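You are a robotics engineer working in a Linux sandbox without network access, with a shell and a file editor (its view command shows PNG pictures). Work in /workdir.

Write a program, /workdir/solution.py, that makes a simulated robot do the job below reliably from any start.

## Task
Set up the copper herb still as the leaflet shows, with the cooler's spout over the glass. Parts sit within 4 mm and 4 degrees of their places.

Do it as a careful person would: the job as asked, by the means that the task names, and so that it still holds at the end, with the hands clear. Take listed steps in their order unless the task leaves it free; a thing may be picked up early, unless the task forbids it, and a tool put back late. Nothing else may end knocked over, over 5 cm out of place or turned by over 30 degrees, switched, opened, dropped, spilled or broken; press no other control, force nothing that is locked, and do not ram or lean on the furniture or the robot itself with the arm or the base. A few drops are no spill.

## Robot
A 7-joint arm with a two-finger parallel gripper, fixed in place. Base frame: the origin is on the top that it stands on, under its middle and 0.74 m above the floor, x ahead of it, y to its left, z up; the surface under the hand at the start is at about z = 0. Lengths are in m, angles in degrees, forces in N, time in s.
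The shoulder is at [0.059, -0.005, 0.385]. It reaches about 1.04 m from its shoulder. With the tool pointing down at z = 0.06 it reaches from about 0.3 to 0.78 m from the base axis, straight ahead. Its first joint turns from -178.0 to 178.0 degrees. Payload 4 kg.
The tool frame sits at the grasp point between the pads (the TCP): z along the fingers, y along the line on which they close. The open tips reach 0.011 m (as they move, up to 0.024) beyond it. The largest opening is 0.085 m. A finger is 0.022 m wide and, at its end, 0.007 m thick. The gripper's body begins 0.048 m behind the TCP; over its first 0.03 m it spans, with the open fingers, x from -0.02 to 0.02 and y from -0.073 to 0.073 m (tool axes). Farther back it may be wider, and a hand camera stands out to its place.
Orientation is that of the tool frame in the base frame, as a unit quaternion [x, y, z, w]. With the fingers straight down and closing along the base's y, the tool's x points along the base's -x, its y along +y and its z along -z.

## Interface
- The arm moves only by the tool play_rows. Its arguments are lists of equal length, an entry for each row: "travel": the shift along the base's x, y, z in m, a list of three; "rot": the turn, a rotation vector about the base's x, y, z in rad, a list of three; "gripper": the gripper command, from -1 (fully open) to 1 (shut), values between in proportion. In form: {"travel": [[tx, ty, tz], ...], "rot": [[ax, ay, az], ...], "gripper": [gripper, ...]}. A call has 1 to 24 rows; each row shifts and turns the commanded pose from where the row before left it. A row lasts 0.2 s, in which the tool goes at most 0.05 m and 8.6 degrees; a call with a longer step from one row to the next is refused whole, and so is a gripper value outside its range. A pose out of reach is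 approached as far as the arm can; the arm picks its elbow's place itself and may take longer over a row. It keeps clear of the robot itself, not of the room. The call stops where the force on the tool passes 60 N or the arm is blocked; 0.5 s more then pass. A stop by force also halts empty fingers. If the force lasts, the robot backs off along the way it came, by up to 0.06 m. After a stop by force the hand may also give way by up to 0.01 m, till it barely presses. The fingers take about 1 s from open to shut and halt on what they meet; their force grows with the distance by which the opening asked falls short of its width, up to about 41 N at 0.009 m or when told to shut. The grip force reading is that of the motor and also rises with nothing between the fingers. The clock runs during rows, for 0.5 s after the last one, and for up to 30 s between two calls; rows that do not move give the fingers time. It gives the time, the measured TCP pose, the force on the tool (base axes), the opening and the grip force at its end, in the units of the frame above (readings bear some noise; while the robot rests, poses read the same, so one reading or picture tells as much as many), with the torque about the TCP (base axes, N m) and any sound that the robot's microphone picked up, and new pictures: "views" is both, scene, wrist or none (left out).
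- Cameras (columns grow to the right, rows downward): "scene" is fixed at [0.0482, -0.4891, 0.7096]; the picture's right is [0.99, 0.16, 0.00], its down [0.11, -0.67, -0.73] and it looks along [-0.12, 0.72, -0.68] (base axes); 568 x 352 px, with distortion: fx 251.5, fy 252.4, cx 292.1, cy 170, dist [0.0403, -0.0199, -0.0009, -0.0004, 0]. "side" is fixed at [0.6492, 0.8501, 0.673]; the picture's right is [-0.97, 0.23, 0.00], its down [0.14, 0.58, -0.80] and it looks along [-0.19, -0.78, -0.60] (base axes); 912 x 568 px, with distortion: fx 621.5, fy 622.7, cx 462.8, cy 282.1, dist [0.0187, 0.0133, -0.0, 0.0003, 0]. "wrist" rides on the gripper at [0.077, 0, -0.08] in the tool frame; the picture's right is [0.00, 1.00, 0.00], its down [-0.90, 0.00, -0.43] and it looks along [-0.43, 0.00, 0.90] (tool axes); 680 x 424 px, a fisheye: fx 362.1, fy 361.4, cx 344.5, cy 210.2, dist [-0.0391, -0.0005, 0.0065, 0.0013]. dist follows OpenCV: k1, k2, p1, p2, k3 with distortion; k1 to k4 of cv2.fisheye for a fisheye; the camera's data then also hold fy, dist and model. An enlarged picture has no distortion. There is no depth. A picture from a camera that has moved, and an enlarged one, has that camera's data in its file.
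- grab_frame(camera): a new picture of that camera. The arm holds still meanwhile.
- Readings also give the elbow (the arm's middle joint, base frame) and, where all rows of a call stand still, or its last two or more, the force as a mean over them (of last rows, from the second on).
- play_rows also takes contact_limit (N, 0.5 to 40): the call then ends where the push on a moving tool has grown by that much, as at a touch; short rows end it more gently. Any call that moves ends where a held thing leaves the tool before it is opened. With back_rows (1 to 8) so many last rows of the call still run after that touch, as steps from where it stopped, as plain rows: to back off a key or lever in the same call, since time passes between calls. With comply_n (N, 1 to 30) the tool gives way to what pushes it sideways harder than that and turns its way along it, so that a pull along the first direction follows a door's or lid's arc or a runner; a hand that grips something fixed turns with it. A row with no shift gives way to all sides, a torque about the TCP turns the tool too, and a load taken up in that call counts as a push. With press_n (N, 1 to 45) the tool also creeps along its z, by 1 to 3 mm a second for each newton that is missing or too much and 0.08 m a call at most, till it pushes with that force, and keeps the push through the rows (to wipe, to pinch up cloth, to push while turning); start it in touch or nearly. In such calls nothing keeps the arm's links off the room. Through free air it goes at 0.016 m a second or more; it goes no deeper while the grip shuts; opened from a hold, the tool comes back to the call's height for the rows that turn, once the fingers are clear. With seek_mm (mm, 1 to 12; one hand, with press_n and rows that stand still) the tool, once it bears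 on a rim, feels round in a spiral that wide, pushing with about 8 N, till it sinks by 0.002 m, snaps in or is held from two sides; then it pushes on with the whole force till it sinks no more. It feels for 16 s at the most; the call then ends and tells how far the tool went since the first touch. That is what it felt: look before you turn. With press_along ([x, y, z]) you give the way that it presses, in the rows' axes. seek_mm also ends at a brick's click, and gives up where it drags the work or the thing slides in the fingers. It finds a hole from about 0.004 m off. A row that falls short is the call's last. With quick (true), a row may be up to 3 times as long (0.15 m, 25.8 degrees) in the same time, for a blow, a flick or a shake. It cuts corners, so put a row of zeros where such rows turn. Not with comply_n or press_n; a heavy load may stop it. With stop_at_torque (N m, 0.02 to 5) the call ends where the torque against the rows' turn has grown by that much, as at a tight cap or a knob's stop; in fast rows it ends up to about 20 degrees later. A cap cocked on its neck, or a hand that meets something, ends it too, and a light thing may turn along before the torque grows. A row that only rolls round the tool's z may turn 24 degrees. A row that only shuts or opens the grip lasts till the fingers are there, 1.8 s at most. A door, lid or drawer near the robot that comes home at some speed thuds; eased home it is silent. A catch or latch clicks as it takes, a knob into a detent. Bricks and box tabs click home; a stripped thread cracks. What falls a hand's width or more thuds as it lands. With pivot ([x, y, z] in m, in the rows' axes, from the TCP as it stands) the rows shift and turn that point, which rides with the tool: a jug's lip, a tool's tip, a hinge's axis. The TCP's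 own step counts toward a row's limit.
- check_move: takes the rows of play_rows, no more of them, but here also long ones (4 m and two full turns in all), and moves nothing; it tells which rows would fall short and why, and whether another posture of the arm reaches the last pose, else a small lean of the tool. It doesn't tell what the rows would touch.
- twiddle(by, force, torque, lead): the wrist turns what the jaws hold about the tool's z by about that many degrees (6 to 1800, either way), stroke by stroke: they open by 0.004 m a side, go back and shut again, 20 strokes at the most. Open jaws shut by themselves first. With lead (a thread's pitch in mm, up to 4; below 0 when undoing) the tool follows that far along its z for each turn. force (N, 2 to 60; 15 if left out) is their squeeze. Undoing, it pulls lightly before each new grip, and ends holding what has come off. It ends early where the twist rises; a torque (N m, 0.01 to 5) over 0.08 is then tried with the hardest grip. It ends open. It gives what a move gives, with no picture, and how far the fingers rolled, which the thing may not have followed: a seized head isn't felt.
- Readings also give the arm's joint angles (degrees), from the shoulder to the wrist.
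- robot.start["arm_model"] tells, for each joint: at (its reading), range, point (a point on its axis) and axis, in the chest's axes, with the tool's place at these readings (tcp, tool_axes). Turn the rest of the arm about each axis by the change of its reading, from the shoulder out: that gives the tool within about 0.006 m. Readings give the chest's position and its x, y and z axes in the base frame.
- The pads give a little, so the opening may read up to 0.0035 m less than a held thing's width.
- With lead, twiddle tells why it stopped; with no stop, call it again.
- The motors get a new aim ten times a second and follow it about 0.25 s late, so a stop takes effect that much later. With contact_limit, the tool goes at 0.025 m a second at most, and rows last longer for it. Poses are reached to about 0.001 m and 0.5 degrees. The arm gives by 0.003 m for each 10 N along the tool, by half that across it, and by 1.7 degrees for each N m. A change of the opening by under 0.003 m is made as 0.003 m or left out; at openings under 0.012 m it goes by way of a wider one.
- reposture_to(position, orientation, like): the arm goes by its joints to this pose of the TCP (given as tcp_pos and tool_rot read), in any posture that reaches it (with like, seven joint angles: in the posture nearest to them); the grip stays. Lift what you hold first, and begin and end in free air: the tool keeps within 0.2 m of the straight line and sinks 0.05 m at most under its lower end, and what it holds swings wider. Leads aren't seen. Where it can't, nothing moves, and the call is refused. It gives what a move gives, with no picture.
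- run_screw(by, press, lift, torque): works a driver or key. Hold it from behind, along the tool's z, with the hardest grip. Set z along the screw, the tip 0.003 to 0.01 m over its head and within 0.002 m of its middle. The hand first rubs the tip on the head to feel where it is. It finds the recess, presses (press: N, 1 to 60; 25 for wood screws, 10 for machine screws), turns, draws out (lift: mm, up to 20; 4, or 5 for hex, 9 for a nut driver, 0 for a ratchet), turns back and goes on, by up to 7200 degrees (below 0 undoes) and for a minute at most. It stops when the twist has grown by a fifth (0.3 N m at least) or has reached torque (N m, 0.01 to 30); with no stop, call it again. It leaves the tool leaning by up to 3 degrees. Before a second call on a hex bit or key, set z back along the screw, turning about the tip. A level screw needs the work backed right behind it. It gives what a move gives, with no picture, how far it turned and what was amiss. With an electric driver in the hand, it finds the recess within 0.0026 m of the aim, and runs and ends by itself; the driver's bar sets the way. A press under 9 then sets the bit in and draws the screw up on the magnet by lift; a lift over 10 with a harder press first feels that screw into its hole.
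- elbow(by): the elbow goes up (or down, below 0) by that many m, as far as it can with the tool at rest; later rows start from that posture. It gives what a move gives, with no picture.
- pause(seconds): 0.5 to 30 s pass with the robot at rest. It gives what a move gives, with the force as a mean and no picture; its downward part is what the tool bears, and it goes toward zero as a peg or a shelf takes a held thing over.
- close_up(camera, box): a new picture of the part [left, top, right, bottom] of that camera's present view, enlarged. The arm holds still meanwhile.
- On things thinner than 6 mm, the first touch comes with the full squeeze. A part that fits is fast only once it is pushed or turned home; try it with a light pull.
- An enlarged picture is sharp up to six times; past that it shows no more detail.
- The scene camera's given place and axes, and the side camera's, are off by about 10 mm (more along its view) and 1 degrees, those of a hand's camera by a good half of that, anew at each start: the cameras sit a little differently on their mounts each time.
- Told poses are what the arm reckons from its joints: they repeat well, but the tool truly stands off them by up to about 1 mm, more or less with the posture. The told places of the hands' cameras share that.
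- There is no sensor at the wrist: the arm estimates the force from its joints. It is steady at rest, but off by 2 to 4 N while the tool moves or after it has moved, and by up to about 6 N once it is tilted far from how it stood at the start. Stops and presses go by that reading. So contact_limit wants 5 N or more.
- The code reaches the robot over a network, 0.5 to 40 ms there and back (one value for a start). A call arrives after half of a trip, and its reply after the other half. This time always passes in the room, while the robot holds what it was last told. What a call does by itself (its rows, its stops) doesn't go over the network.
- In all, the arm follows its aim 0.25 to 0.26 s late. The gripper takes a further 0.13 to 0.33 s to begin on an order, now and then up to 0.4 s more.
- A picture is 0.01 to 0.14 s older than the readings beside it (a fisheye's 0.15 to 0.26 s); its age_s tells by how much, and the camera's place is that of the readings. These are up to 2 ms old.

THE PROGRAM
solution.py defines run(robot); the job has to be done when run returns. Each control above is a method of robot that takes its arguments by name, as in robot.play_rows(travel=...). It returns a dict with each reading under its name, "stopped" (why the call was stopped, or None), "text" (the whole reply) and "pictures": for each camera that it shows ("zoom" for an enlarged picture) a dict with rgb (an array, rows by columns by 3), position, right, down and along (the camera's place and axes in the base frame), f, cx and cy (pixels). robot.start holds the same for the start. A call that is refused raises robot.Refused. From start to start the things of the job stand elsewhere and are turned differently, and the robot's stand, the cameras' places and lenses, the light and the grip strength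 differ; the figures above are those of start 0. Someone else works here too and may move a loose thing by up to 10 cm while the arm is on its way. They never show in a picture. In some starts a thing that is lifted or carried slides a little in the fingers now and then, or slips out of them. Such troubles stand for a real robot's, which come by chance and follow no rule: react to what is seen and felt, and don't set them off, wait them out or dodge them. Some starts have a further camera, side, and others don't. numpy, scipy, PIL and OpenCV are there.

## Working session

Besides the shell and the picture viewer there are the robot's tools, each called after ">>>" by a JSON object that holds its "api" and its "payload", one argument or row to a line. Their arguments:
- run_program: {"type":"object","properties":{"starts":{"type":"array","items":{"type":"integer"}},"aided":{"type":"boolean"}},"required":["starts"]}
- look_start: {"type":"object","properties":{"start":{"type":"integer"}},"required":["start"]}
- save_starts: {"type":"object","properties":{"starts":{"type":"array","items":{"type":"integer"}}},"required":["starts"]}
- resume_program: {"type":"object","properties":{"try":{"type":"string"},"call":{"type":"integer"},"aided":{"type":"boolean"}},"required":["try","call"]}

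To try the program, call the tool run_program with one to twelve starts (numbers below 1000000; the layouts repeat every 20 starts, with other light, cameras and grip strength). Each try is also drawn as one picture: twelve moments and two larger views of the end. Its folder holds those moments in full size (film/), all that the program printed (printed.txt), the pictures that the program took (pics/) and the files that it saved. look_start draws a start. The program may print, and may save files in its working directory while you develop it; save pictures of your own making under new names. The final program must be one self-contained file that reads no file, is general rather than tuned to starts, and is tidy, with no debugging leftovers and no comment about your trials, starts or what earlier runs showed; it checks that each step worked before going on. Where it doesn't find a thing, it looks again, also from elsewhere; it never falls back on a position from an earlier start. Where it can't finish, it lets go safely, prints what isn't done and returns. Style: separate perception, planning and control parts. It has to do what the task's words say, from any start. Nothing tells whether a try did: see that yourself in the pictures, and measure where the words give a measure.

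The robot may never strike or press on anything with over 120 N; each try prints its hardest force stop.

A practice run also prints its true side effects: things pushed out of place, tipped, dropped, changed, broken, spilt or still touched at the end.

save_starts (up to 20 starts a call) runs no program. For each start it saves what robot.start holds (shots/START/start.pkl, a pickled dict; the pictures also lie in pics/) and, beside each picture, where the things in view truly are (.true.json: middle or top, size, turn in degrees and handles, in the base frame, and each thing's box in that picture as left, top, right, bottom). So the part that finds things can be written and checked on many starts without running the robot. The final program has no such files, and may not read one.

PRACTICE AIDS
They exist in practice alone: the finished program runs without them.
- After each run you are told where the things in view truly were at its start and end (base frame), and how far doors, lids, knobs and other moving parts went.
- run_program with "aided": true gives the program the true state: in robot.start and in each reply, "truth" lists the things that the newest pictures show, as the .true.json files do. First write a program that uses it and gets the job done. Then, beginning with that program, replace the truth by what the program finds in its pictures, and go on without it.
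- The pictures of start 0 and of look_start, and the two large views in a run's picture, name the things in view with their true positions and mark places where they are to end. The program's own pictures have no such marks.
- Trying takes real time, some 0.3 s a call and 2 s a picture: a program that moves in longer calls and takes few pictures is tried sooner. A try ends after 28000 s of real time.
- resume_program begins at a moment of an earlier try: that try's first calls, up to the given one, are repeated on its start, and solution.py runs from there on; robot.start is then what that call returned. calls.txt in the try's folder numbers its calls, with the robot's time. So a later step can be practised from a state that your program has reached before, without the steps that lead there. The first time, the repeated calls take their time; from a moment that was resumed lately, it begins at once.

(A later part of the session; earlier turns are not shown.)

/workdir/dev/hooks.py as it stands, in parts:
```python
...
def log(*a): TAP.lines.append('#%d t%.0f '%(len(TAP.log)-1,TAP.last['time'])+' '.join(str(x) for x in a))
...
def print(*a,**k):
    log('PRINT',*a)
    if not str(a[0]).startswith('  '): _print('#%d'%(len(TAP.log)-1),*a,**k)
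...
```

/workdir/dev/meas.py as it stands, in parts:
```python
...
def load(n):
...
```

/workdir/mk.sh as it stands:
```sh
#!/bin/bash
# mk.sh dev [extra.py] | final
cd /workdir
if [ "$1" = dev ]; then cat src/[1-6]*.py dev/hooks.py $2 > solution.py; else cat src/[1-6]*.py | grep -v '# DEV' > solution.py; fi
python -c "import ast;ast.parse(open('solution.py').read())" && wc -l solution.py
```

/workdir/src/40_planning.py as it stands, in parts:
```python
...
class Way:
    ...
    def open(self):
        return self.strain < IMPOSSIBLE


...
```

```bash
cd /workdir && cat src/40_planning.py
```

```text
# ======================================================================================
# Planning: postures, free room, routes and grips
# ======================================================================================

IMPOSSIBLE = 1e3
SAFE, CEILING = 0.33, 0.42  # heights of the TCP: above all clutter, and the highest of any way


def polar_of(pose):
    """A tool pose as (radius, bearing, height, twist against the bearing, lean about x, lean about y)."""
    x, y, z = pose[:3, 3] - SHOULDER
    qx, qy, qz, qw = Rotation.from_matrix(pose[:3, :3] @ DOWN).as_quat()
    bearing, azimuth = np.arctan2(y, x), 2 * np.arctan2(qz, qw)
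    lean = rotvec_of(turn(-azimuth * EZ) @ pose[:3, :3] @ DOWN)
    return np.array([np.hypot(x, y), bearing, z, wrap(azimuth - bearing), lean[0], lean[1]])


def polar_pose(radius, bearing, height, twist, lean_x=0.0, lean_y=0.0):
    return pose_of(SHOULDER + radius * heading(bearing) + height * EZ,
                   turn((bearing + twist) * EZ) @ turn((lean_x, lean_y, 0)) @ DOWN)


def straight(start, goal, stride=0.03, swing=6 * DEG):
    """Poses on the straight way to a goal, without the first."""
    shift, spin = goal[:3, 3] - start[:3, 3], rotvec_of(goal[:3, :3] @ start[:3, :3].T)
    count = max(1, int(np.ceil(max(np.linalg.norm(shift) / stride, np.linalg.norm(spin) / swing))))
    return [pose_of(start[:3, 3] + share * shift, turn(share * spin) @ start[:3, :3])
            for share in np.arange(1, count + 1) / count]


def backed(pose, distance):
    return shifted(pose, -distance * pose[:3, 2])


class Kinematics:
    """The arm's joints, from its model; all methods work on stacks of postures and poses."""

    def __init__(self, start):
        model = start["arm_model"]
        chest = pose_of(start["chest position"], np.transpose(start["chest axes"]))
        self.home = np.radians(model["at"])
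        self.low, self.high = np.radians(model["range"]).T
        self.points, self.axes = apply(chest, model["point"]), unit(np.array(model["axis"]) @ chest[:3, :3].T)
        self.tool = chest @ pose_of(model["tcp"], Rotation.from_matrix(np.transpose(model["tool_axes"])).as_matrix())
        self.twists = np.zeros((7, 4, 4))
        self.twists[:, :3, :3] = np.cross(np.eye(3), self.axes[:, None])
        self.twists[:, :3, 3] = np.cross(self.points, self.axes)

    def forward(self, joints):
        """The tool's poses, and the points and axes of the joints."""
        angle = (joints - self.home)[..., None, None]
        frames = np.eye(4) + np.sin(angle) * self.twists + (1 - np.cos(angle)) * (self.twists @ self.twists)
        for k in range(1, 7):
            frames[:, k] = frames[:, k - 1] @ frames[:, k]
        points = (frames[..., :3, :3] @ self.points[..., None])[..., 0] + frames[..., :3, 3]
        return frames[:, -1] @ self.tool, points, (frames[..., :3, :3] @ self.axes[..., None])[..., 0]

    def approach(self, joints, goals, rounds, free=np.ones(7)):
        """Least joint motion toward the goals, as the robot makes it; also the distance that is left."""
        for _ in range(rounds):
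            tools, points, axes = self.forward(joints)
            spin = Rotation.from_matrix(goals[:, :3, :3] @ tools[:, :3, :3].swapaxes(1, 2)).as_rotvec()
            error = np.hstack([goals[:, :3, 3] - tools[:, :3, 3], 0.3 * spin])
            rates = np.concatenate([np.cross(axes, tools[:, None, :3, 3] - points), 0.3 * axes], -1) * free[:, None]
            step = (rates @ np.linalg.solve(rates.swapaxes(1, 2) @ rates + 1e-4 * np.eye(6), error[..., None]))[..., 0]
            step /= np.maximum(1, np.abs(step).max(axis=1, keepdims=True) / 0.4)
            joints = np.clip(joints + step, self.low, self.high)
        return joints, np.linalg.norm(error, axis=1)

    def postures(self, goals, swing=0.0):
        """Elbow-up postures for the goals, and their strain."""
        polar = np.array([polar_of(goal) for goal in goals])
        seeds = np.tile([0, 0.6, swing, 1.5, 0, 1.0, 0], (len(goals), 1))
        seeds[:, 0], seeds[:, 6] = polar[:, 1], polar[:, 3]
        joints, miss = self.approach(seeds, np.array(goals), 16, free=np.arange(7) != 2)
        return joints, self.strain(joints, miss)

    def strain(self, joints, miss):
        """How near the postures come to a joint's stop, the stretched arm or the straight wrist."""
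        room = np.minimum(joints - self.low, self.high - joints)
        room[:, 3] = np.minimum(room[:, 3] + 2 * DEG, joints[:, 3] - 12 * DEG)
        room = np.column_stack([room, joints[:, 5] - 5 * DEG])
        cost = np.sum(np.maximum(1 - room / (25 * DEG), 0) ** 2, axis=1) * 3
        return cost + IMPOSSIBLE * ((miss > 2 * MM) | (room.min(axis=1) < 4 * DEG))

    def rehearse_all(self, joints, ways):
        """The postures at the ends of equally long ways, and the worst strain on each."""
        worst = np.zeros(len(joints))
        for poses in np.swapaxes(ways, 0, 1):
            joints, miss = self.approach(joints, poses, 3)
            worst = np.maximum(worst, self.strain(joints, miss))
        return joints, worst

    def rehearse(self, joints, way):
        ends, worst = self.rehearse_all(joints[None], [way])
        return ends[0], worst[0]

    def similar(self, first, second):
        """Whether two postures have about the same elbow and wrist."""
        elbows = self.forward(np.array([first, second]))[1][:, 3]
        return np.linalg.norm(elbows[0] - elbows[1]) < 0.08 and np.abs(first - second)[4:].max() < 25 * DEG


class Relief:
    """How high things stand over each spot of the table."""
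    PENALTIES = {-8: 40.0, -4: 30.0, 0: 30.0, 1: 12.0, 2: 4.0, 4: 1.5, 7: 0.5}  # by the number of cells between

    def __init__(self, bodies, clutter):
        self.solid = Grid.heights(bodies) + np.float32(1 * MM)
        self.layers = {cells: (cv2.dilate if cells > 0 else cv2.erode)(np.maximum(self.solid, clutter), disc(abs(cells)))
                       for cells in self.PENALTIES}

    @staticmethod
    def footprint(poses, points):
        placed = points @ poses[:, :3, :3].swapaxes(1, 2) + poses[:, None, :3, 3]
        return Grid.cells(placed), placed[..., 2]

    def crowding(self, poses, points):
        """For each pose, how near points that ride with it come to other things."""
        cells, z = self.footprint(poses, points)
        cost = IMPOSSIBLE * (z < self.solid[cells]).any(axis=1)
        for margin, penalty in self.PENALTIES.items():
            cost = cost + penalty * np.log1p((z < self.layers[margin][cells]).sum(axis=1) / 5) / 2
        return cost

    def lacking(self, poses, points, margin):
        """By how much each pose has to rise to pass over everything with a margin of so many cells."""
        cells, z = self.footprint(poses, points)
        return np.maximum(self.layers[margin][cells] + 0.8 * margin * Grid.CELL - z, 0).max(axis=1)


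@functools.lru_cache(maxsize=None)
def hand_points(opening):
    return np.vstack([solid.surface(12 * MM if solid.bound < 0.1 else 25 * MM) for solid in hand_solids(opening)])


def sweep_line(start, twist, goal, count=None):
    """Level poses on an arc round the robot; twist is the reading of the last joint at the start."""
    first, last = polar_of(start), polar_of(goal)
    first[3] = twist + wrap(first[3] - twist)
    first[2] = last[2] = min(first[2], last[2])
    change = last - first
    length = np.hypot(change[0], change[1] * max(first[0], last[0]))
    swing = np.hypot(change[1] + change[3], np.linalg.norm(change[4:]))
    count = count or int(max(length / 0.015, swing / (6 * DEG))) + 2
    return np.array([polar_pose(*(first + share * change)) for share in np.linspace(0, 1, count)])


def bent(line, first, second):
    """A line pushed aside by so much after one and two thirds of its length."""
    aside = np.interp(np.linspace(0, 3, len(line)), range(4), (0, first, second, 0))
    poses = line.copy()
    poses[:, :3, 3] += np.outer(aside, np.cross(EZ, unit(line[-1, :3, 3] - line[0, :3, 3])))
    return poses


def raised(line, start, goal, lift):
    """The corners of a way from start to goal along a line that is raised by at least the lifts."""
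    lift = np.minimum(ndimage.maximum_filter1d(lift, 3), np.maximum(CEILING - line[:, 2, 3], 0))
    lift[[0, -1]] = np.maximum(lift[[0, -1]], np.array([start[2, 3], goal[2, 3]]) - line[0, 2, 3])
    steps = np.abs(np.subtract.outer(np.arange(len(line)), np.arange(len(line))))
    poses = line.copy()
    poses[:, 2, 3] += np.max(lift - 0.03 * steps, axis=1)
    return [start, *poses, goal]


def traced(corners, stride, swing):
    """Poses along the corners, without the first, at most a stride and a swing apart."""
    poses = [corners[0]]
    for corner, following in zip(corners[1:], [*corners[2:], None]):
        if following is not None and np.all(np.less(gap_between(poses[-1], following), (stride, swing))):
            continue
        poses += straight(poses[-1], corner, stride, swing)
    return poses[1:]


def aligned(part, pose, goal):
    """The goal, turned about its axis to be like the pose if the part is round."""
    relative = inverse(goal) @ pose
    spin = np.arctan2(relative[1, 0] - relative[0, 1], relative[0, 0] + relative[1, 1])
    return goal @ upright(0, 0, 0, spin) if part.round else goal


def opening_for(part):
    return min(part.width + 24 * MM, WIDEST)


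def grip_on(part, pitch, side, roll, depth):
    """The tool's pose in the part's frame: pitched about the closing line, the tips a depth past the hold."""
    rotation = turn((0 if side > 0 else np.pi) * EZ) @ DOWN @ turn(pitch * EY)
    rotation = turn(roll * unit(np.subtract(PIPE_PATH[6], PIPE_PATH[5]))) @ rotation
    tip = tip_reach(part.width)
    tool = pose_of(part.hold - (tip - depth) * rotation[:, 2], rotation)
    lowest = apply(tool, [(-11 * MM, 0, tip), (11 * MM, 0, tip)])[:, 2].min()
    return shifted(tool, max(part.floor - lowest, 0) * EZ)


@functools.lru_cache(maxsize=None)
def grips_on(part):
    """All grips, as the tool's poses in the part's frame, and their costs."""
    pitches = np.radians([0, -12, 12, -24, 24, -34, 34, -44, 44, -54, 54, 64])
    if part is PIPE:
        options = [(pitch - side * 19.5 * DEG, side, roll * DEG, 14 * MM, (pitch / 0.5) ** 2)
                   for side in (-1, 1) for roll in (-25, 25) for pitch in pitches[:9]]
    else:
        options = [(pitch, side, 0, 14 * MM, (pitch / 0.5) ** 2)
                   for side in ((1, -1) if part is STAND else (1,)) for pitch in pitches]
    spins = np.array([upright(0, 0, 0, yaw) for yaw in np.arange(0, 1 if part is PIPE else 360, 15) * DEG])
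    grips = np.array([spins @ grip_on(part, *option[:4]) for option in options])
    return grips, np.array([[option[4]] * len(spins) for option in options])


def gate_of(pose):
    """A pose high up and near the robot, with room to change the arm's posture."""
    radius, bearing, _, twist, *lean = polar_of(pose)
    return polar_pose(np.clip(radius, 0.38, 0.5), bearing, CEILING, twist, *np.multiply(lean, 0.5))


@dataclass
class Way:
    """The tool's poses, one to a row, with the posture at the end and the worst strain."""
    poses: list
    posture: np.ndarray
    strain: float

    @property
    def open(self):
        return self.strain < IMPOSSIBLE


@dataclass
class Plan:
    """How one part is taken and set down: the tool's poses at both ends."""
    pick: np.ndarray
    place: np.ndarray
    posture: np.ndarray
    cost: float


class Planner:
    HOVER, LIFT = 0.09, 0.03

    def __init__(self, start):
        self.kinematics = Kinematics(start)

    def passage(self, start, joints, goal, relief):
        """A way for the empty hand, as high as the arm allows."""
        line = sweep_line(start, joints[6], goal)
        lift = relief.lacking(line, hand_points(WIDEST), 7)
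        for level in (SAFE, 0.25, 0.15):
            poses = traced(raised(line, start, goal, np.maximum(lift, level - line[:, 2, 3])), 0.045, 8 * DEG)
            way = Way(poses, *self.kinematics.rehearse(joints, poses))
            if way.open:
                break
        return way

    def carry(self, part, held, start, joints, goal, relief):
        """A low, slow way for a held part, round other things rather than over them."""
        points = np.vstack([hand_points(part.width), apply(held, part.skin[::3])])
        line, ways = sweep_line(start, joints[6], goal), []
        for detour in itertools.product((0, -0.06, 0.06, -0.13, 0.13), repeat=2):
            poses = bent(line, *detour)
            lift = relief.lacking(poses, points, 4)
            corners = np.array(raised(poses, start, goal, lift))
            steps = np.linalg.norm(np.diff(corners[:, :3, 3], axis=0), axis=1)
            ways.append((steps @ (0.04 + corners[1:, 2, 3] - line[0, 2, 3]) + 0.01 * np.sum(lift > CEILING), corners))
        for _, corners in sorted(ways, key=lambda entry: entry[0])[:5]:
            way = Way(traced(corners, 0.018, 6 * DEG), *self.kinematics.rehearse(joints, traced(corners, 0.045, 8 * DEG)))
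            if way.open:
                break
        return way

    def rate(self, part, tools, relief, swing):
        """Cost and posture of reaching down to each tool pose from where it hovers."""
        joints, cost = self.kinematics.postures([backed(tool, self.HOVER) for tool in tools], swing)
        cost += self.kinematics.strain(*self.kinematics.approach(joints, tools, 6))
        able = np.flatnonzero(cost < IMPOSSIBLE)
        if len(able):
            stages = [(0, part.width)] + [(back, opening_for(part)) for back in (0, 0.03, 0.06)]
            cost[able] += np.max([relief.crowding(np.array([backed(tool, back) for tool in tools[able]]),
                                                  hand_points(opening)) for back, opening in stages], axis=0)
        return cost, joints

    def transfer(self, part, here, there, relief, joints_now):
        """The best plan to move a part from here to there, or None."""
        grips, grip_cost = grips_on(part)
        spins = grips.shape[1]
        picks, places = (pose @ grips.reshape(-1, 4, 4) for pose in (here, there))
        for swing in (0.0, -0.6, 0.6):
            pick_cost, joints = self.rate(part, picks, relief, swing)
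            place_cost, ends = self.rate(part, places, relief, swing)
            pick_cost += grip_cost.ravel() + 0.05 * np.abs(joints[:, 6] - joints_now[6])
            pairs = sorted((pick_cost[i] + place_cost[j] + 0.2 * abs(joints[i, 6] - ends[j, 6]), i, j)
                           for i in np.flatnonzero(pick_cost < IMPOSSIBLE)
                           for j in (range(i - i % spins, i - i % spins + spins) if part.round else [i]))
            pairs = [pair for pair in pairs if pair[0] < IMPOSSIBLE]
            pairs = pairs[:150] + pairs[150::len(pairs) // 150 + 1]
            if not pairs:
                continue
            cost, first, last = (np.array(column) for column in zip(*pairs))
            lines = [sweep_line(shifted(picks[i], self.LIFT * EZ), joints[i, 6], shifted(places[j], self.LIFT * EZ), 20)
                     for _, i, j in pairs]
            cost += self.kinematics.rehearse_all(joints[first], lines)[1]
            for _ in range(12):
                k = cost.argmin()
                plan = Plan(picks[first[k]], places[last[k]], joints[first[k]], cost[k])
                if cost[k] < IMPOSSIBLE and self.feasible(part, here, plan, relief):
                    DEBUG and print(f"   plan {part.name}: cost {cost[k]:.1f} pick {pick_cost[first[k]]:.1f} try {_} swing {swing} q {np.degrees(plan.posture).round()} -> {np.degrees(ends[last[k]]).round()}")  # DEV
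                    return plan
                cost += 1.0 * (first == first[k]) + 1.0 * (last == last[k]) + IMPOSSIBLE * (np.arange(len(cost)) == k)
        return None

    def feasible(self, part, here, plan, relief):
        lifted, above = shifted(plan.pick, self.LIFT * EZ), shifted(plan.place, self.LIFT * EZ)
        joints, strain = self.kinematics.rehearse(
            plan.posture, traced([backed(plan.pick, self.HOVER), plan.pick, lifted], 0.03, 6 * DEG))
        way = self.carry(part, inverse(plan.pick) @ here, lifted, joints, above, relief)
        ending = traced([above, plan.place, backed(plan.place, 0.08)], 0.03, 6 * DEG)
        return max(strain, way.strain, self.kinematics.rehearse(way.posture, ending)[1]) < IMPOSSIBLE

    def lookout(self, point, distance, relief, joints_now, seen_from=(), screens=(), slant=30 * DEG):
        """A pose and posture from which the camera has a clear view of a point, unlike the views so far."""
        tools, ranges = [], []
        for azimuth, pitch, factor in itertools.product(
                np.arange(0, 360, 20) * DEG, np.radians([-20, 0, 20, 40, 55, 70]), (1, 1.25, 1.6)):
            rotation = turn(azimuth * EZ) @ DOWN @ turn(pitch * EY)
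            ahead = apply(Camera.NOMINAL, factor * distance * unit(np.array([0, -0.1, 1])))
            tools.append(pose_of(point - rotation @ ahead, rotation))
            ranges.append(factor)
        tools = np.array(tools)
        joints, cost = self.kinematics.postures(tools)
        eyes = (tools @ Camera.NOMINAL)[:, :3, 3]
        sights = unit(eyes - point)
        cost += IMPOSSIBLE * (relief.lacking(tools, hand_points(WIDEST), 7) > 0) + 4 * np.array(ranges)
        cost += 0.3 * np.abs(joints[:, 6] - joints_now[6]) + 4 * (np.arccos(sights[:, 2]) - slant) ** 2
        for earlier in seen_from:
            cost += 6 * np.maximum(1 - np.linalg.norm(sights - unit(earlier - point), axis=1) / 0.9, 0)
        for k in np.flatnonzero(cost < IMPOSSIBLE):
            cost[k] += 10 * hidden(point + 0.015 * np.array([EX, -EX, EY, -EY, EZ]), eyes[k], screens).mean()
        best = cost.argmin()
        return (tools[best], joints[best]) if cost[best] < IMPOSSIBLE else None
```

```bash
cd /workdir && cat src/60_job.py dev/hooks.py
```

```text
# ======================================================================================
# Control: the job
# ======================================================================================

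class Job:
    """Finds the kit and sets its parts in their seats one by one, checking each step."""

    def __init__(self, robot):
        self.arm, self.planner, self.scene = Arm(robot), Planner(robot.start), Scene()
        self.held = None

    # ---- getting about ----

    def relief(self, apart=None):
        """The heights of all things; a part that is missing might stand anywhere."""
        unknown = np.float32(0.14 if self.scene.missing else 0)
        return Relief(self.scene.bodies(apart), np.maximum(self.scene.clutter_heights, unknown))

    def travel(self, goal, posture):
        """Takes the empty hand to a pose, in about the given posture."""
        arm, planner, relief = self.arm, self.planner, self.relief()
        way = planner.passage(arm.pose, arm.joints, goal, relief)
        if not (way.open and planner.kinematics.similar(way.posture, posture)):
            gate = gate_of(goal)
            way = planner.passage(arm.pose, arm.joints, gate, relief)
            arm.follow((way if way.open else planner.passage(arm.pose, arm.joints, gate_of(arm.pose), relief)).poses)
            if arm.pose[2, 3] > SAFE:
                arm.reposture(gate, planner.passage(goal, posture, gate, relief).posture)
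            way = planner.passage(arm.pose, arm.joints, goal, relief)
        if not way.open:
            raise Trouble("the arm finds no way to a place")
        arm.move(way.poses)

    def look_toward(self, point, distance, views=(), apart=None, slant=30 * DEG):
        """Brings the camera to where it sees a point from another side than the views do."""
        lookout = self.planner.lookout(point, distance, self.relief(), self.arm.joints, [view.eye for view in views],
                                       self.scene.screens(apart), slant)
        if not lookout:
            raise Trouble("there is no place from which to look")
        self.travel(*lookout)

    # ---- finding things ----

    def look_around(self, spot, count):
        """Pictures of a spot on the table from several sides."""
        views = []
        for _ in range(count):
            self.look_toward(np.r_[spot[:2], 0.03], 0.33, views)
            views.append(self.arm.picture())
        return views

    def sweep(self, views, variant):
        """Adds pictures of the whole table to the views; the hand stays over what has been seen to be table."""
        shift, twist = (0, 12, -8)[variant % 3] * DEG, (40, -60, 80)[variant % 3] * DEG
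        pending = [polar_pose(0.33, bearing * DEG + shift, 0.36, twist * (-1) ** (k + 1), 0, -15 * DEG)
                   for k, bearing in enumerate(range(-90, 91, 30))]
        pending += [polar_pose(0.58, bearing * DEG + shift, 0.34, 0, 0, -35 * DEG) for bearing in range(-75, 76, 25)]
        while True:
            self.scene.top = np.maximum(table_top(views), self.scene.top)
            inner = cv2.erode(self.scene.top, disc(8))
            ready = [k for k, pose in enumerate(pending) if inner[Grid.cells(pose[:3, 3])]]
            if not ready:
                return
            goal = pending.pop(min(ready, key=lambda k: gap_between(self.arm.pose, pending[k])[0]))
            self.travel(goal, self.planner.kinematics.postures([goal])[0][0])
            note('survey')  # DEV
            views.append(self.arm.picture())

    def find_base(self, views):
        """Finds the base and, by close looks at it from three sides, how the camera sits on the hand."""
        scene, camera = self.scene, self.arm.camera
        for _, pose in Evidence(views, scene.screens()).likely_poses(BASE, standing(BASE), scene.top, 3):
            seat, close_ups = camera.pose, []
            scene.poses[BASE] = calibrate(views, camera, pose)
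            scene.map_clutter(views)
            for _ in range(3):
                self.look_toward(apply(scene.poses[BASE], (0.095, 0, 0.04)), 0.3, close_ups, BASE)
                note('base')  # DEV
                close_ups.append(self.arm.close_up(apply(scene.poses[BASE], BASE.skin)))
            scene.poses[BASE] = calibrate(views + close_ups, camera, scene.poses[BASE])
            seen = fit(close_ups, BASE, scene.poses[BASE], sliding(BASE, 1, 0.3))
            report('base', BASE, seen)  # DEV
            if seen.sure:
                return
            camera.pose = seat
            del scene.poses[BASE]

    def locate(self, part, views, region):
        """Looks for a part in the views, and has a close look where they leave doubt."""
        scene = self.scene
        for seen in candidates(part, views, region, scene.bodies()):
            if seen.edges < 0.22:
                self.look_toward(apply(seen.pose, part.centre), 0.28)
                note('doubt ' + part.name)  # DEV
                seen = self.inspect(part, seen.pose, sliding(part, 3))
            report('found', part, seen)  # DEV
            if seen.sure:
                scene.poses[part] = seen.pose
                if part is PIPE:
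                    scene.poses[REST] = seen.pose
                return

    def survey(self):
        scene, views = self.scene, [self.arm.first_view]
        for variant in range(3):
            self.sweep(views, variant)
            if BASE in scene.missing:
                self.find_base(views)
            if BASE not in scene.missing:
                for part in scene.missing:
                    self.locate(part, views, scene.top)
            if not scene.missing:
                scene.clutter = Clutter()
                scene.map_clutter(views)
                return
        raise Trouble("not found: " + ", ".join(part.name for part in scene.missing))

    def search(self, part):
        """Finds a part again that is no longer where it was."""
        scene = self.scene
        spot = apply(scene.poses.pop(part), part.centre) * (1, 1, 0)
        note('search ' + part.name)  # DEV
        views = self.look_around(spot, 4)
        self.locate(part, views, np.uint8(np.linalg.norm(Grid.centres() - spot, axis=2) < 0.25))
        for variant in range(2):
            if part in scene.missing:
                self.sweep(views, variant)
                self.locate(part, views, scene.top)
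        if part in scene.missing:
            raise Trouble(f"the {part.name} is not to be found")

    def inspect(self, part, pose, twists):
        """A part as a close-up shows it near a pose."""
        return fit([self.arm.close_up(apply(pose, part.skin))], part, pose, twists, self.scene.screens(part))

    def confirm(self, part, tolerance):
        """Checks by a close-up that a part stands about where it is thought to, and notes where exactly."""
        pose = self.scene.poses[part]
        seen = self.inspect(part, pose, sliding(part, tolerance))
        report(tag(), part, seen)  # DEV
        if not seen.sure:
            raise Trouble(f"the {part.name} is not where it was")
        self.scene.poses[part] = seen.pose
        return seen.pose

    # ---- moving a part ----

    def take(self, part, plan):
        arm, grip = self.arm, inverse(self.scene.poses[part]) @ plan.pick
        arm.jaws(opening_for(part))
        self.travel(backed(plan.pick, Planner.HOVER), plan.posture)
        note('hover ' + part.name)  # DEV
        pick = self.confirm(part, 3) @ grip
        arm.move(traced([arm.pose, backed(pick, Planner.HOVER - 0.015), pick], 0.005, 2 * DEG), contact_limit=12)
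        note('open ' + part.name)  # DEV
        self.confirm(part, 1.5)
        arm.jaws(0)
        if abs(arm.width - part.width) > 4 * MM:
            raise Trouble(f"the fingers missed the {part.name}")
        note('shut ' + part.name)  # DEV
        self.held = inverse(arm.pose) @ self.confirm(part, 1.5)

    def bear(self, part, way, **options):
        """Moves the hand with a part in it; False if the robot stopped on the way."""
        arrived = self.arm.follow(way, **options)
        self.scene.poses[part] = self.arm.pose @ self.held
        if "left the tool" in (self.arm.stopped or "") or abs(self.arm.width - part.width) > 4 * MM:
            self.held = None
            raise Trouble(f"the {part.name} slipped out of the fingers")
        return arrived

    def check_hold(self, part):
        """Sees how the part lies in the fingers now."""
        arm = self.arm
        pose = arm.pose @ self.held
        view = arm.close_up(apply(pose, part.skin))
        pose = arm.pose @ self.held
        seen = fit([view], part, pose, freedom((2, 0.3, 2), (0.5, 2, 0.5), arm.pose[:3, :3]), pivot=apply(pose, part.hold))
        report(tag(), part, seen, inverse(pose) @ seen.pose)  # DEV
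        if seen.sure:
            self.held = inverse(arm.pose) @ seen.pose

    def set_down(self, part, plan, goal, depth):
        arm = self.arm

        def tool_at(height):
            return shifted(aligned(part, plan.place @ self.held, goal), height * EZ) @ inverse(self.held)

        self.bear(part, straight(arm.pose, shifted(arm.pose, Planner.LIFT * EZ), 0.008))
        way = self.planner.carry(part, self.held, arm.pose, arm.joints, tool_at(depth + 0.015), self.relief(part))
        if not way.open or not self.bear(part, way.poses):
            raise Trouble(f"the way is blocked for the {part.name}")
        note('above ' + part.name)  # DEV
        self.check_hold(part)
        self.bear(part, straight(arm.pose, tool_at(depth + 0.006), 0.004))
        self.bear(part, straight(arm.pose, tool_at(-0.006), 0.0015), contact_limit=6)
        note('touch ' + part.name)  # DEV
        log('touch', part.name, (arm.pose[:3, 3] - tool_at(0)[:3, 3]) / MM, arm.force, bool(arm.stopped))  # DEV
        self.check_hold(part)  # DEV
        self.held = None
        arm.jaws(part.width + 16 * MM)
        arm.follow(straight(arm.pose, backed(arm.pose, 0.08), 0.015))
        self.scene.poses[part] = goal
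        note('done ' + part.name)  # DEV
        self.confirm(part, 1.5)

    def mount(self, part):
        scene = self.scene
        plan = self.planner.transfer(part, scene.poses[part], scene.seat(part), self.relief(part), self.arm.joints)
        if not plan or plan.cost > 15:
            note('tight ' + part.name)  # DEV
            scene.map_clutter(self.look_around(scene.poses[part][:3, 3], 3))
            plan = self.planner.transfer(part, scene.poses[part], scene.seat(part), self.relief(part), self.arm.joints)
        if not plan:
            raise Trouble(f"the arm can't move the {part.name} to its seat")
        self.take(part, plan)
        self.set_down(part, plan, scene.seat(part), SEATS[part][2] * MM)
        scene.seated.add(part)

    def run(self):
        self.survey()
        for part in SEATS:
            for _ in range(4):
                try:
                    self.mount(part)
                    break
                except Trouble as trouble:
                    print(trouble)
                    self.arm.jaws(opening_for(part))
                    self.arm.follow(straight(self.arm.pose, backed(self.arm.pose, 0.08), 0.015), contact_limit=12)
                    self.search(part)


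def run(robot):
    try:
        Job(robot).run()
    except Trouble as trouble:
        print("Not done:", trouble)

import pickle, traceback
np.set_printoptions(precision=1,suppress=True,linewidth=200)
class Tap:
    """logs every call"""
    def __init__(s, robot): s.r=robot; s.start=robot.start; s.Refused=robot.Refused; s.log=[]; s.tag='start'; s.truth={}; s.last=robot.start; s.note('start',{},robot.start); s.lines=[]
    def note(s,name,kw,r):
        if 'tcp_pos' in r: s.last=r
        for t in r.get('truth') or []: s.truth[t['name']]=t
        e={k:v for k,v in r.items() if k not in('pictures','arm_model')}; e.update(call=len(s.log),name=name,tag=s.tag,tcp=s.last['tcp_pos'],rot=s.last['tool_rot'],w=s.last['grip_width'],
            pics={c:{k:v for k,v in p.items() if k!='rgb'} for c,p in (r.get('pictures') or {}).items()},cal=JOB.arm.camera.pose if JOB else None,poses={p.name:v for p,v in JOB.scene.poses.items()} if JOB else None,held=JOB.held if JOB else None); s.log.append(e)
    def __getattr__(s,name):
        def f(**kw):
            r=getattr(s.r,name)(**kw); s.note(name,kw,r); return r
        return f
NAMES={'still base':BASE,'spirit burner':BURNER,'liqueur glass':GLASS,'iron pot stand':STAND,'copper still pot':POT,'herb basket':BASKET,'copper onion dome':DOME,'copper cooler':COOLER,'swan neck pipe':PIPE,'pipe rest':REST}
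def true_pose(t):
    part=NAMES[t['name']]; p=upright(*t['centre'][:2],t['foot_top_z'][0]-part.skin[:,2].min(),t['yaw']*DEG)
    return p@upright({BASE:-.09,COOLER:-.0205}.get(part,0),0)
TAP=JOB=None
def note(t): TAP.tag=t
def tag(): return TAP.tag.split()[0]
def log(*a): TAP.lines.append('#%d t%.0f '%(len(TAP.log)-1,TAP.last['time'])+' '.join(str(x) for x in a))
def report(what,part,seen,change=None):
    t=[t for n,t in TAP.truth.items() if NAMES.get(n) is part]; s=''
    if t: T=true_pose(t[0]); s='err %s yaw %.1f tilt %s'%((apply(seen.pose,part.centre)-apply(T,part.centre))/MM,0 if part.round else wrap(yaw_of(seen.pose)-yaw_of(T))/DEG,t[0]['tilt'])
    if change is not None: s+=' change %s %s'%((apply(change,part.centre)-part.centre)/MM,rotvec_of(change[:3,:3])/DEG)
    log(what,part.name,'e%.2f c%.2f n%d lean %.1f'%(seen.edges,seen.colour,seen.points,lean_of(seen.pose)/DEG),s)
_print=print
def print(*a,**k):
    log('PRINT',*a)
    if not str(a[0]).startswith('  '): _print('#%d'%(len(TAP.log)-1),*a,**k)
_init=Job.__init__
def _new(self,robot):
    global JOB
    _init(self,robot); JOB=self
Job.__init__=_new
_run=run
DEBUG=True
def run(robot):
    global TAP,JOB
    JOB=None; TAP=Tap(robot)
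    try: _run(TAP)
    except Exception: _print(traceback.format_exc()[-1200:])
    finally: pickle.dump(TAP.log,open('log.pkl','wb')); open('log.txt','w').write('\n'.join(TAP.lines)+'\n')
```

```bash
cd /workdir && ./mk.sh final && grep -n "note(\|report(\|log(\|DEBUG\|tag()" solution.py | grep -v "np.log" ; du -sh runs; df -h . | tail -1
```

```text
1536 solution.py
1.6G	runs
/dev/vda        252G  3.0G   79G   4% /
```

>>> {"api": "run_program", "payload": {
  "starts": [10,11,18]
}}

```text
start 10: the program ran to its end; ended at 400 s after 229 calls; force stops 0; side effects: none; picture: runs/015_start10/film.png
truly, at the start (base frame, m): still base middle [0.535, 0.169, 0.058], turned 14.0 degrees; spirit burner middle [0.098, 0.407, 0.02], turned 97.0 degrees; iron pot stand middle [0.238, 0.312, 0.029], turned 1.0 degrees; copper still pot middle [0.369, 0.396, 0.047], turned 82.0 degrees; herb basket middle [0.297, 0.174, 0.022], turned -109.0 degrees; copper onion dome middle [0.895, 0.215, 0.044], turned 109.0 degrees; liqueur glass middle [0.752, 0.151, 0.034], turned -109.0 degrees; copper cooler middle [0.784, 0.42, 0.053], turned -113.0 degrees; swan neck pipe middle [0.566, 0.421, 0.074], turned -17.0 degrees; pipe rest middle [0.566, 0.421, 0.04], turned -17.0 degrees
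truly, at the end (base frame, m): still base middle [0.535, 0.169, 0.058], turned 14.0 degrees; spirit burner middle [0.448, 0.148, 0.035], turned -116.0 degrees; iron pot stand middle [0.448, 0.147, 0.044], turned -28.0 degrees; copper still pot middle [0.448, 0.146, 0.113], turned 51.0 degrees; herb basket middle [0.448, 0.146, 0.154], turned -155.0 degrees; copper onion dome middle [0.448, 0.146, 0.21], turned -162.0 degrees; liqueur glass middle [0.643, 0.197, 0.049], turned 147.0 degrees; copper cooler middle [0.6, 0.186, 0.153], turned 14.0 degrees; swan neck pipe middle [0.514, 0.163, 0.249], turned 15.0 degrees

start 11: the program ran to its end; ended at 435 s after 247 calls; force stops 0; side effects: none; picture: runs/015_start11/film.png
truly, at the start (base frame, m): still base middle [0.399, 0.156, 0.058], turned 142.0 degrees; spirit burner middle [0.487, 0.246, 0.02], turned -145.0 degrees; iron pot stand middle [0.631, 0.366, 0.029], turned 137.0 degrees; copper still pot middle [0.669, 0.095, 0.047], turned -137.0 degrees; herb basket middle [0.762, 0.214, 0.022], turned 179.0 degrees; copper onion dome middle [0.399, -0.186, 0.044], turned -38.0 degrees; liqueur glass middle [0.362, -0.092, 0.034], turned -122.0 degrees; copper cooler middle [0.229, -0.172, 0.053], turned -23.0 degrees; swan neck pipe middle [0.553, -0.05, 0.074], turned -105.0 degrees; leaflet middle [0.681, -0.211, 0.133], turned -133.0 degrees; pipe rest middle [0.553, -0.05, 0.04], turned -105.0 degrees; lid middle [0.474, -0.446, 0.167], turned -135.0 degrees; glass storage jar middle [0.474, -0.446, 0.082], turned -135.0 degrees; funnel middle [0.311, -0.41, 0.063], turned -115.0 degrees
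truly, at the end (base frame, m): still base middle [0.399, 0.156, 0.058], turned 142.0 degrees; spirit burner middle [0.471, 0.102, 0.035], turned -164.0 degrees; iron pot stand middle [0.471, 0.102, 0.044], turned 159.0 degrees; copper still pot middle [0.471, 0.102, 0.113], turned -137.0 degrees; herb basket middle [0.471, 0.101, 0.154], turned 104.0 degrees; copper onion dome middle [0.471, 0.101, 0.21], turned -8.0 degrees; liqueur glass middle [0.311, 0.224, 0.049], turned 35.0 degrees; copper cooler middle [0.348, 0.196, 0.153], turned 142.0 degrees; swan neck pipe middle [0.418, 0.142, 0.249], turned 142.0 degrees; pipe rest middle [0.553, -0.05, 0.04], turned -105.0 degrees
the spirit burner is not where it was

start 18: the program ran to its end; ended at 475 s after 266 calls; force stops 0; side effects: none; picture: runs/015_start18/film.png
truly, at the start (base frame, m): still base middle [0.447, -0.142, 0.058], turned -20.0 degrees; spirit burner middle [0.191, -0.067, 0.02], turned -113.0 degrees; iron pot stand middle [0.331, 0.063, 0.029], turned 41.0 degrees; copper still pot middle [0.461, 0.142, 0.047], turned -44.0 degrees; herb basket middle [0.27, 0.318, 0.022], turned 33.0 degrees; copper onion dome middle [0.757, -0.315, 0.044], turned -61.0 degrees; liqueur glass middle [0.589, -0.311, 0.034], turned 99.0 degrees; copper cooler middle [0.708, -0.106, 0.053], turned 142.0 degrees; swan neck pipe middle [0.573, 0.021, 0.074], turned -37.0 degrees; leaflet middle [0.744, 0.153, 0.133], turned -50.0 degrees; pipe rest middle [0.573, 0.021, 0.04], turned -37.0 degrees; wicker basket middle [0.389, 0.474, 0.065], turned -43.0 degrees
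truly, at the end (base frame, m): still base middle [0.447, -0.142, 0.058], turned -20.0 degrees; spirit burner middle [0.362, -0.111, 0.035], turned 152.0 degrees; iron pot stand middle [0.362, -0.11, 0.044], turned 7.0 degrees; copper still pot middle [0.363, -0.11, 0.113], turned -86.0 degrees; herb basket middle [0.363, -0.111, 0.154], turned -1.0 degrees; copper onion dome middle [0.362, -0.112, 0.21], turned 60.0 degrees; liqueur glass middle [0.551, -0.18, 0.049], turned 109.0 degrees; copper cooler middle [0.508, -0.164, 0.153], turned -20.0 degrees; swan neck pipe middle [0.425, -0.135, 0.249], turned -20.0 degrees; pipe rest middle [0.573, 0.021, 0.04], turned -37.0 degrees
the herb basket slipped out of the fingers
```

```bash
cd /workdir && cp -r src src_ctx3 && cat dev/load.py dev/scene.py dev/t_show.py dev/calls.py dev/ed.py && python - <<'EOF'
import pickle
L=pickle.load(open('runs/014_start3/log.pkl','rb'))
seen=None
for e in L:
    for t in e.get('truth') or []:
        if 'herb' in t['name'] and t['tilt']>30: seen=t
print(seen)
EOF
```

```text
import glob, pickle, sys, json, time, os
for f in sorted(glob.glob('/workdir/src/[1-5]*.py')): exec(compile(open(f).read(),f,'exec'))
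sys.path.insert(0,'/workdir/dev'); from mont import montage
np.set_printoptions(precision=2,suppress=True,linewidth=200)
NAMES={'still base':BASE,'spirit burner':BURNER,'liqueur glass':GLASS,'iron pot stand':STAND,'copper still pot':POT,'herb basket':BASKET,'copper onion dome':DOME,'copper cooler':COOLER,'swan neck pipe':PIPE,'pipe rest':REST}
def true_pose(t):
    part=NAMES[t['name']]; p=upright(*t['centre'][:2],t['foot_top_z'][0]-part.skin[:,2].min(),t['yaw']*DEG)
    return p@upright({BASE:-.09,COOLER:-.0205}.get(part,0),0)
def layout(s):
    th={}
    for c in ('scene','side','wrist'):
        for t in json.load(open(f'/workdir/shots/{s%20}/pics/000_{c}.true.json'))['things']:
            if t['name'] in NAMES: th[NAMES[t['name']]]=true_pose(t)
    return th
def read_run(d, mount=None):
    """entries with .view for wrist/zoom pictures, and truth so far"""
    L=pickle.load(open(f'{d}/log.pkl','rb')); mount=mount or Camera(cv2.imread(f'{d}/pics/000_wrist.png')[...,::-1]); T={}; out=[]
    files={c:sorted(glob.glob(f'{d}/pics/*_{c}.png')) for c in('wrist','zoom')}; n={c:0 for c in files}
    for e in L:
        for t in e.get('truth') or []: T[t['name']]=t
        for c,p in e['pics'].items():
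            if c in files:
                f=files[c][n[c]]; n[c]+=1; out.append(dict(e,cam=c,file=f,pic=p,T=dict(T),mount=mount))
    return out,mount
def view_of(e):
    if 'view' not in e: e['view']=View(dict(e['pic'],rgb=cv2.imread(e['file'])[...,::-1].copy()),e['mount'],e['tcp'],e['w'])
    return e['view']
def truth_of(e): return {NAMES[n]:true_pose(t) for n,t in e['T'].items() if n in NAMES}
exec(open('/workdir/dev/load.py').read())
BY={p.name:p for p in (*NAMES.values(),PEDESTAL)}
def start_of(s): return pickle.load(open(f'/workdir/shots/{s%20}/start.pkl','rb'))
def scene_of(d):
    """scene after the survey of a run, from truth + its pictures (cached)"""
    s=int(d.split('start')[1]); sc=Scene()
    if not os.path.exists(d+'/scene.pkl'):
        E,m=read_run(d); k=max(i for i,e in enumerate(E) if e['tag']=='base'); m.pose=E[k+1]['cal'] if k+1<len(E) and E[k+1].get('cal') is not None else np.load(d+'/cal.npy')
        V=[view_of(e) for e in E[:k] if e['cam']=='wrist']; T=truth_of(E[k]); top=table_top(V); C=Clutter(); C.add(V,list(T.items())+[(PEDESTAL,np.eye(4))])
        pickle.dump(({p.name:v for p,v in T.items()},top,C.heights(top)),open(d+'/scene.pkl','wb'))
    P,sc.top,sc.clutter_heights=pickle.load(open(d+'/scene.pkl','rb')); sc.poses.update({BY[n]:v for n,v in P.items()})
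    return sc,Planner(start_of(s))
exec(open('/workdir/dev/load.py').read())
E,m=read_run(sys.argv[1]); S=[e for e in E if e['cam']==sys.argv[2] and any(e['tag'].startswith(t) for t in sys.argv[5:])]
S.sort(key=lambda e:[e['tag'].startswith(t) for t in sys.argv[5:]].index(True))
cv2.imwrite('v/a.jpg',montage([cv2.imread(e['file']) for e in S],int(sys.argv[3]),float(sys.argv[4]),[e['tag'] for e in S]),[1,90])
import pickle,sys
L=pickle.load(open(sys.argv[1]+'/log.pkl','rb'))
std={'stopped','text','time','tcp_pos','tool_rot','wrist_force','moment','grip_width','gripper_force','joint angles','elbow','truth','chest position','chest axes','mean force',"joints allow a turn about the tool's z of",'call','name','tag','tcp','rot','w','pics','cal','poses','held'}
for e in L[int(sys.argv[2]):int(sys.argv[3])+1]:
    print(e['call'],e['name'],e['tag'],e.get('time'),e['tcp'],'w',e['w'],e.get('gripper_force'),e.get('wrist_force'),e.get('stopped'),{k:str(v)[:90] for k,v in e.items() if k not in std} or '')
    if len(sys.argv)>4:
        for t in e.get('truth') or []:
            if sys.argv[4] in t['name']: print('     ',t['centre'],t['yaw'],t['tilt'])
class F:
    def __init__(s,p): s.p='/workdir/'+p; s.s=open(s.p).read()
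    def __enter__(s): return s
    def __exit__(s,*e):
        if e[0] is None: open(s.p,'w').write(s.s)
    def rep(s,a,b):
        assert s.s.count(a)==1,(s.s.count(a),a); s.s=s.s.replace(a,b)
    def cut(s,a,b,new):
        "replace from a up to (not including) b; b None = to the end"
        assert s.s.count(a)==1,(s.s.count(a),a); i=s.s.index(a); j=s.s.index(b,i+1) if b else len(s.s); s.s=s.s[:i]+new+s.s[j:]
{'name': 'herb basket', 'centre': [0.327, 0.225, 0.027], 'size': [0.056, 0.056, 0.043], 'yaw': 144.0, 'tilt': 81, 'foot_top_z': [-0.005, 0.058]}
```

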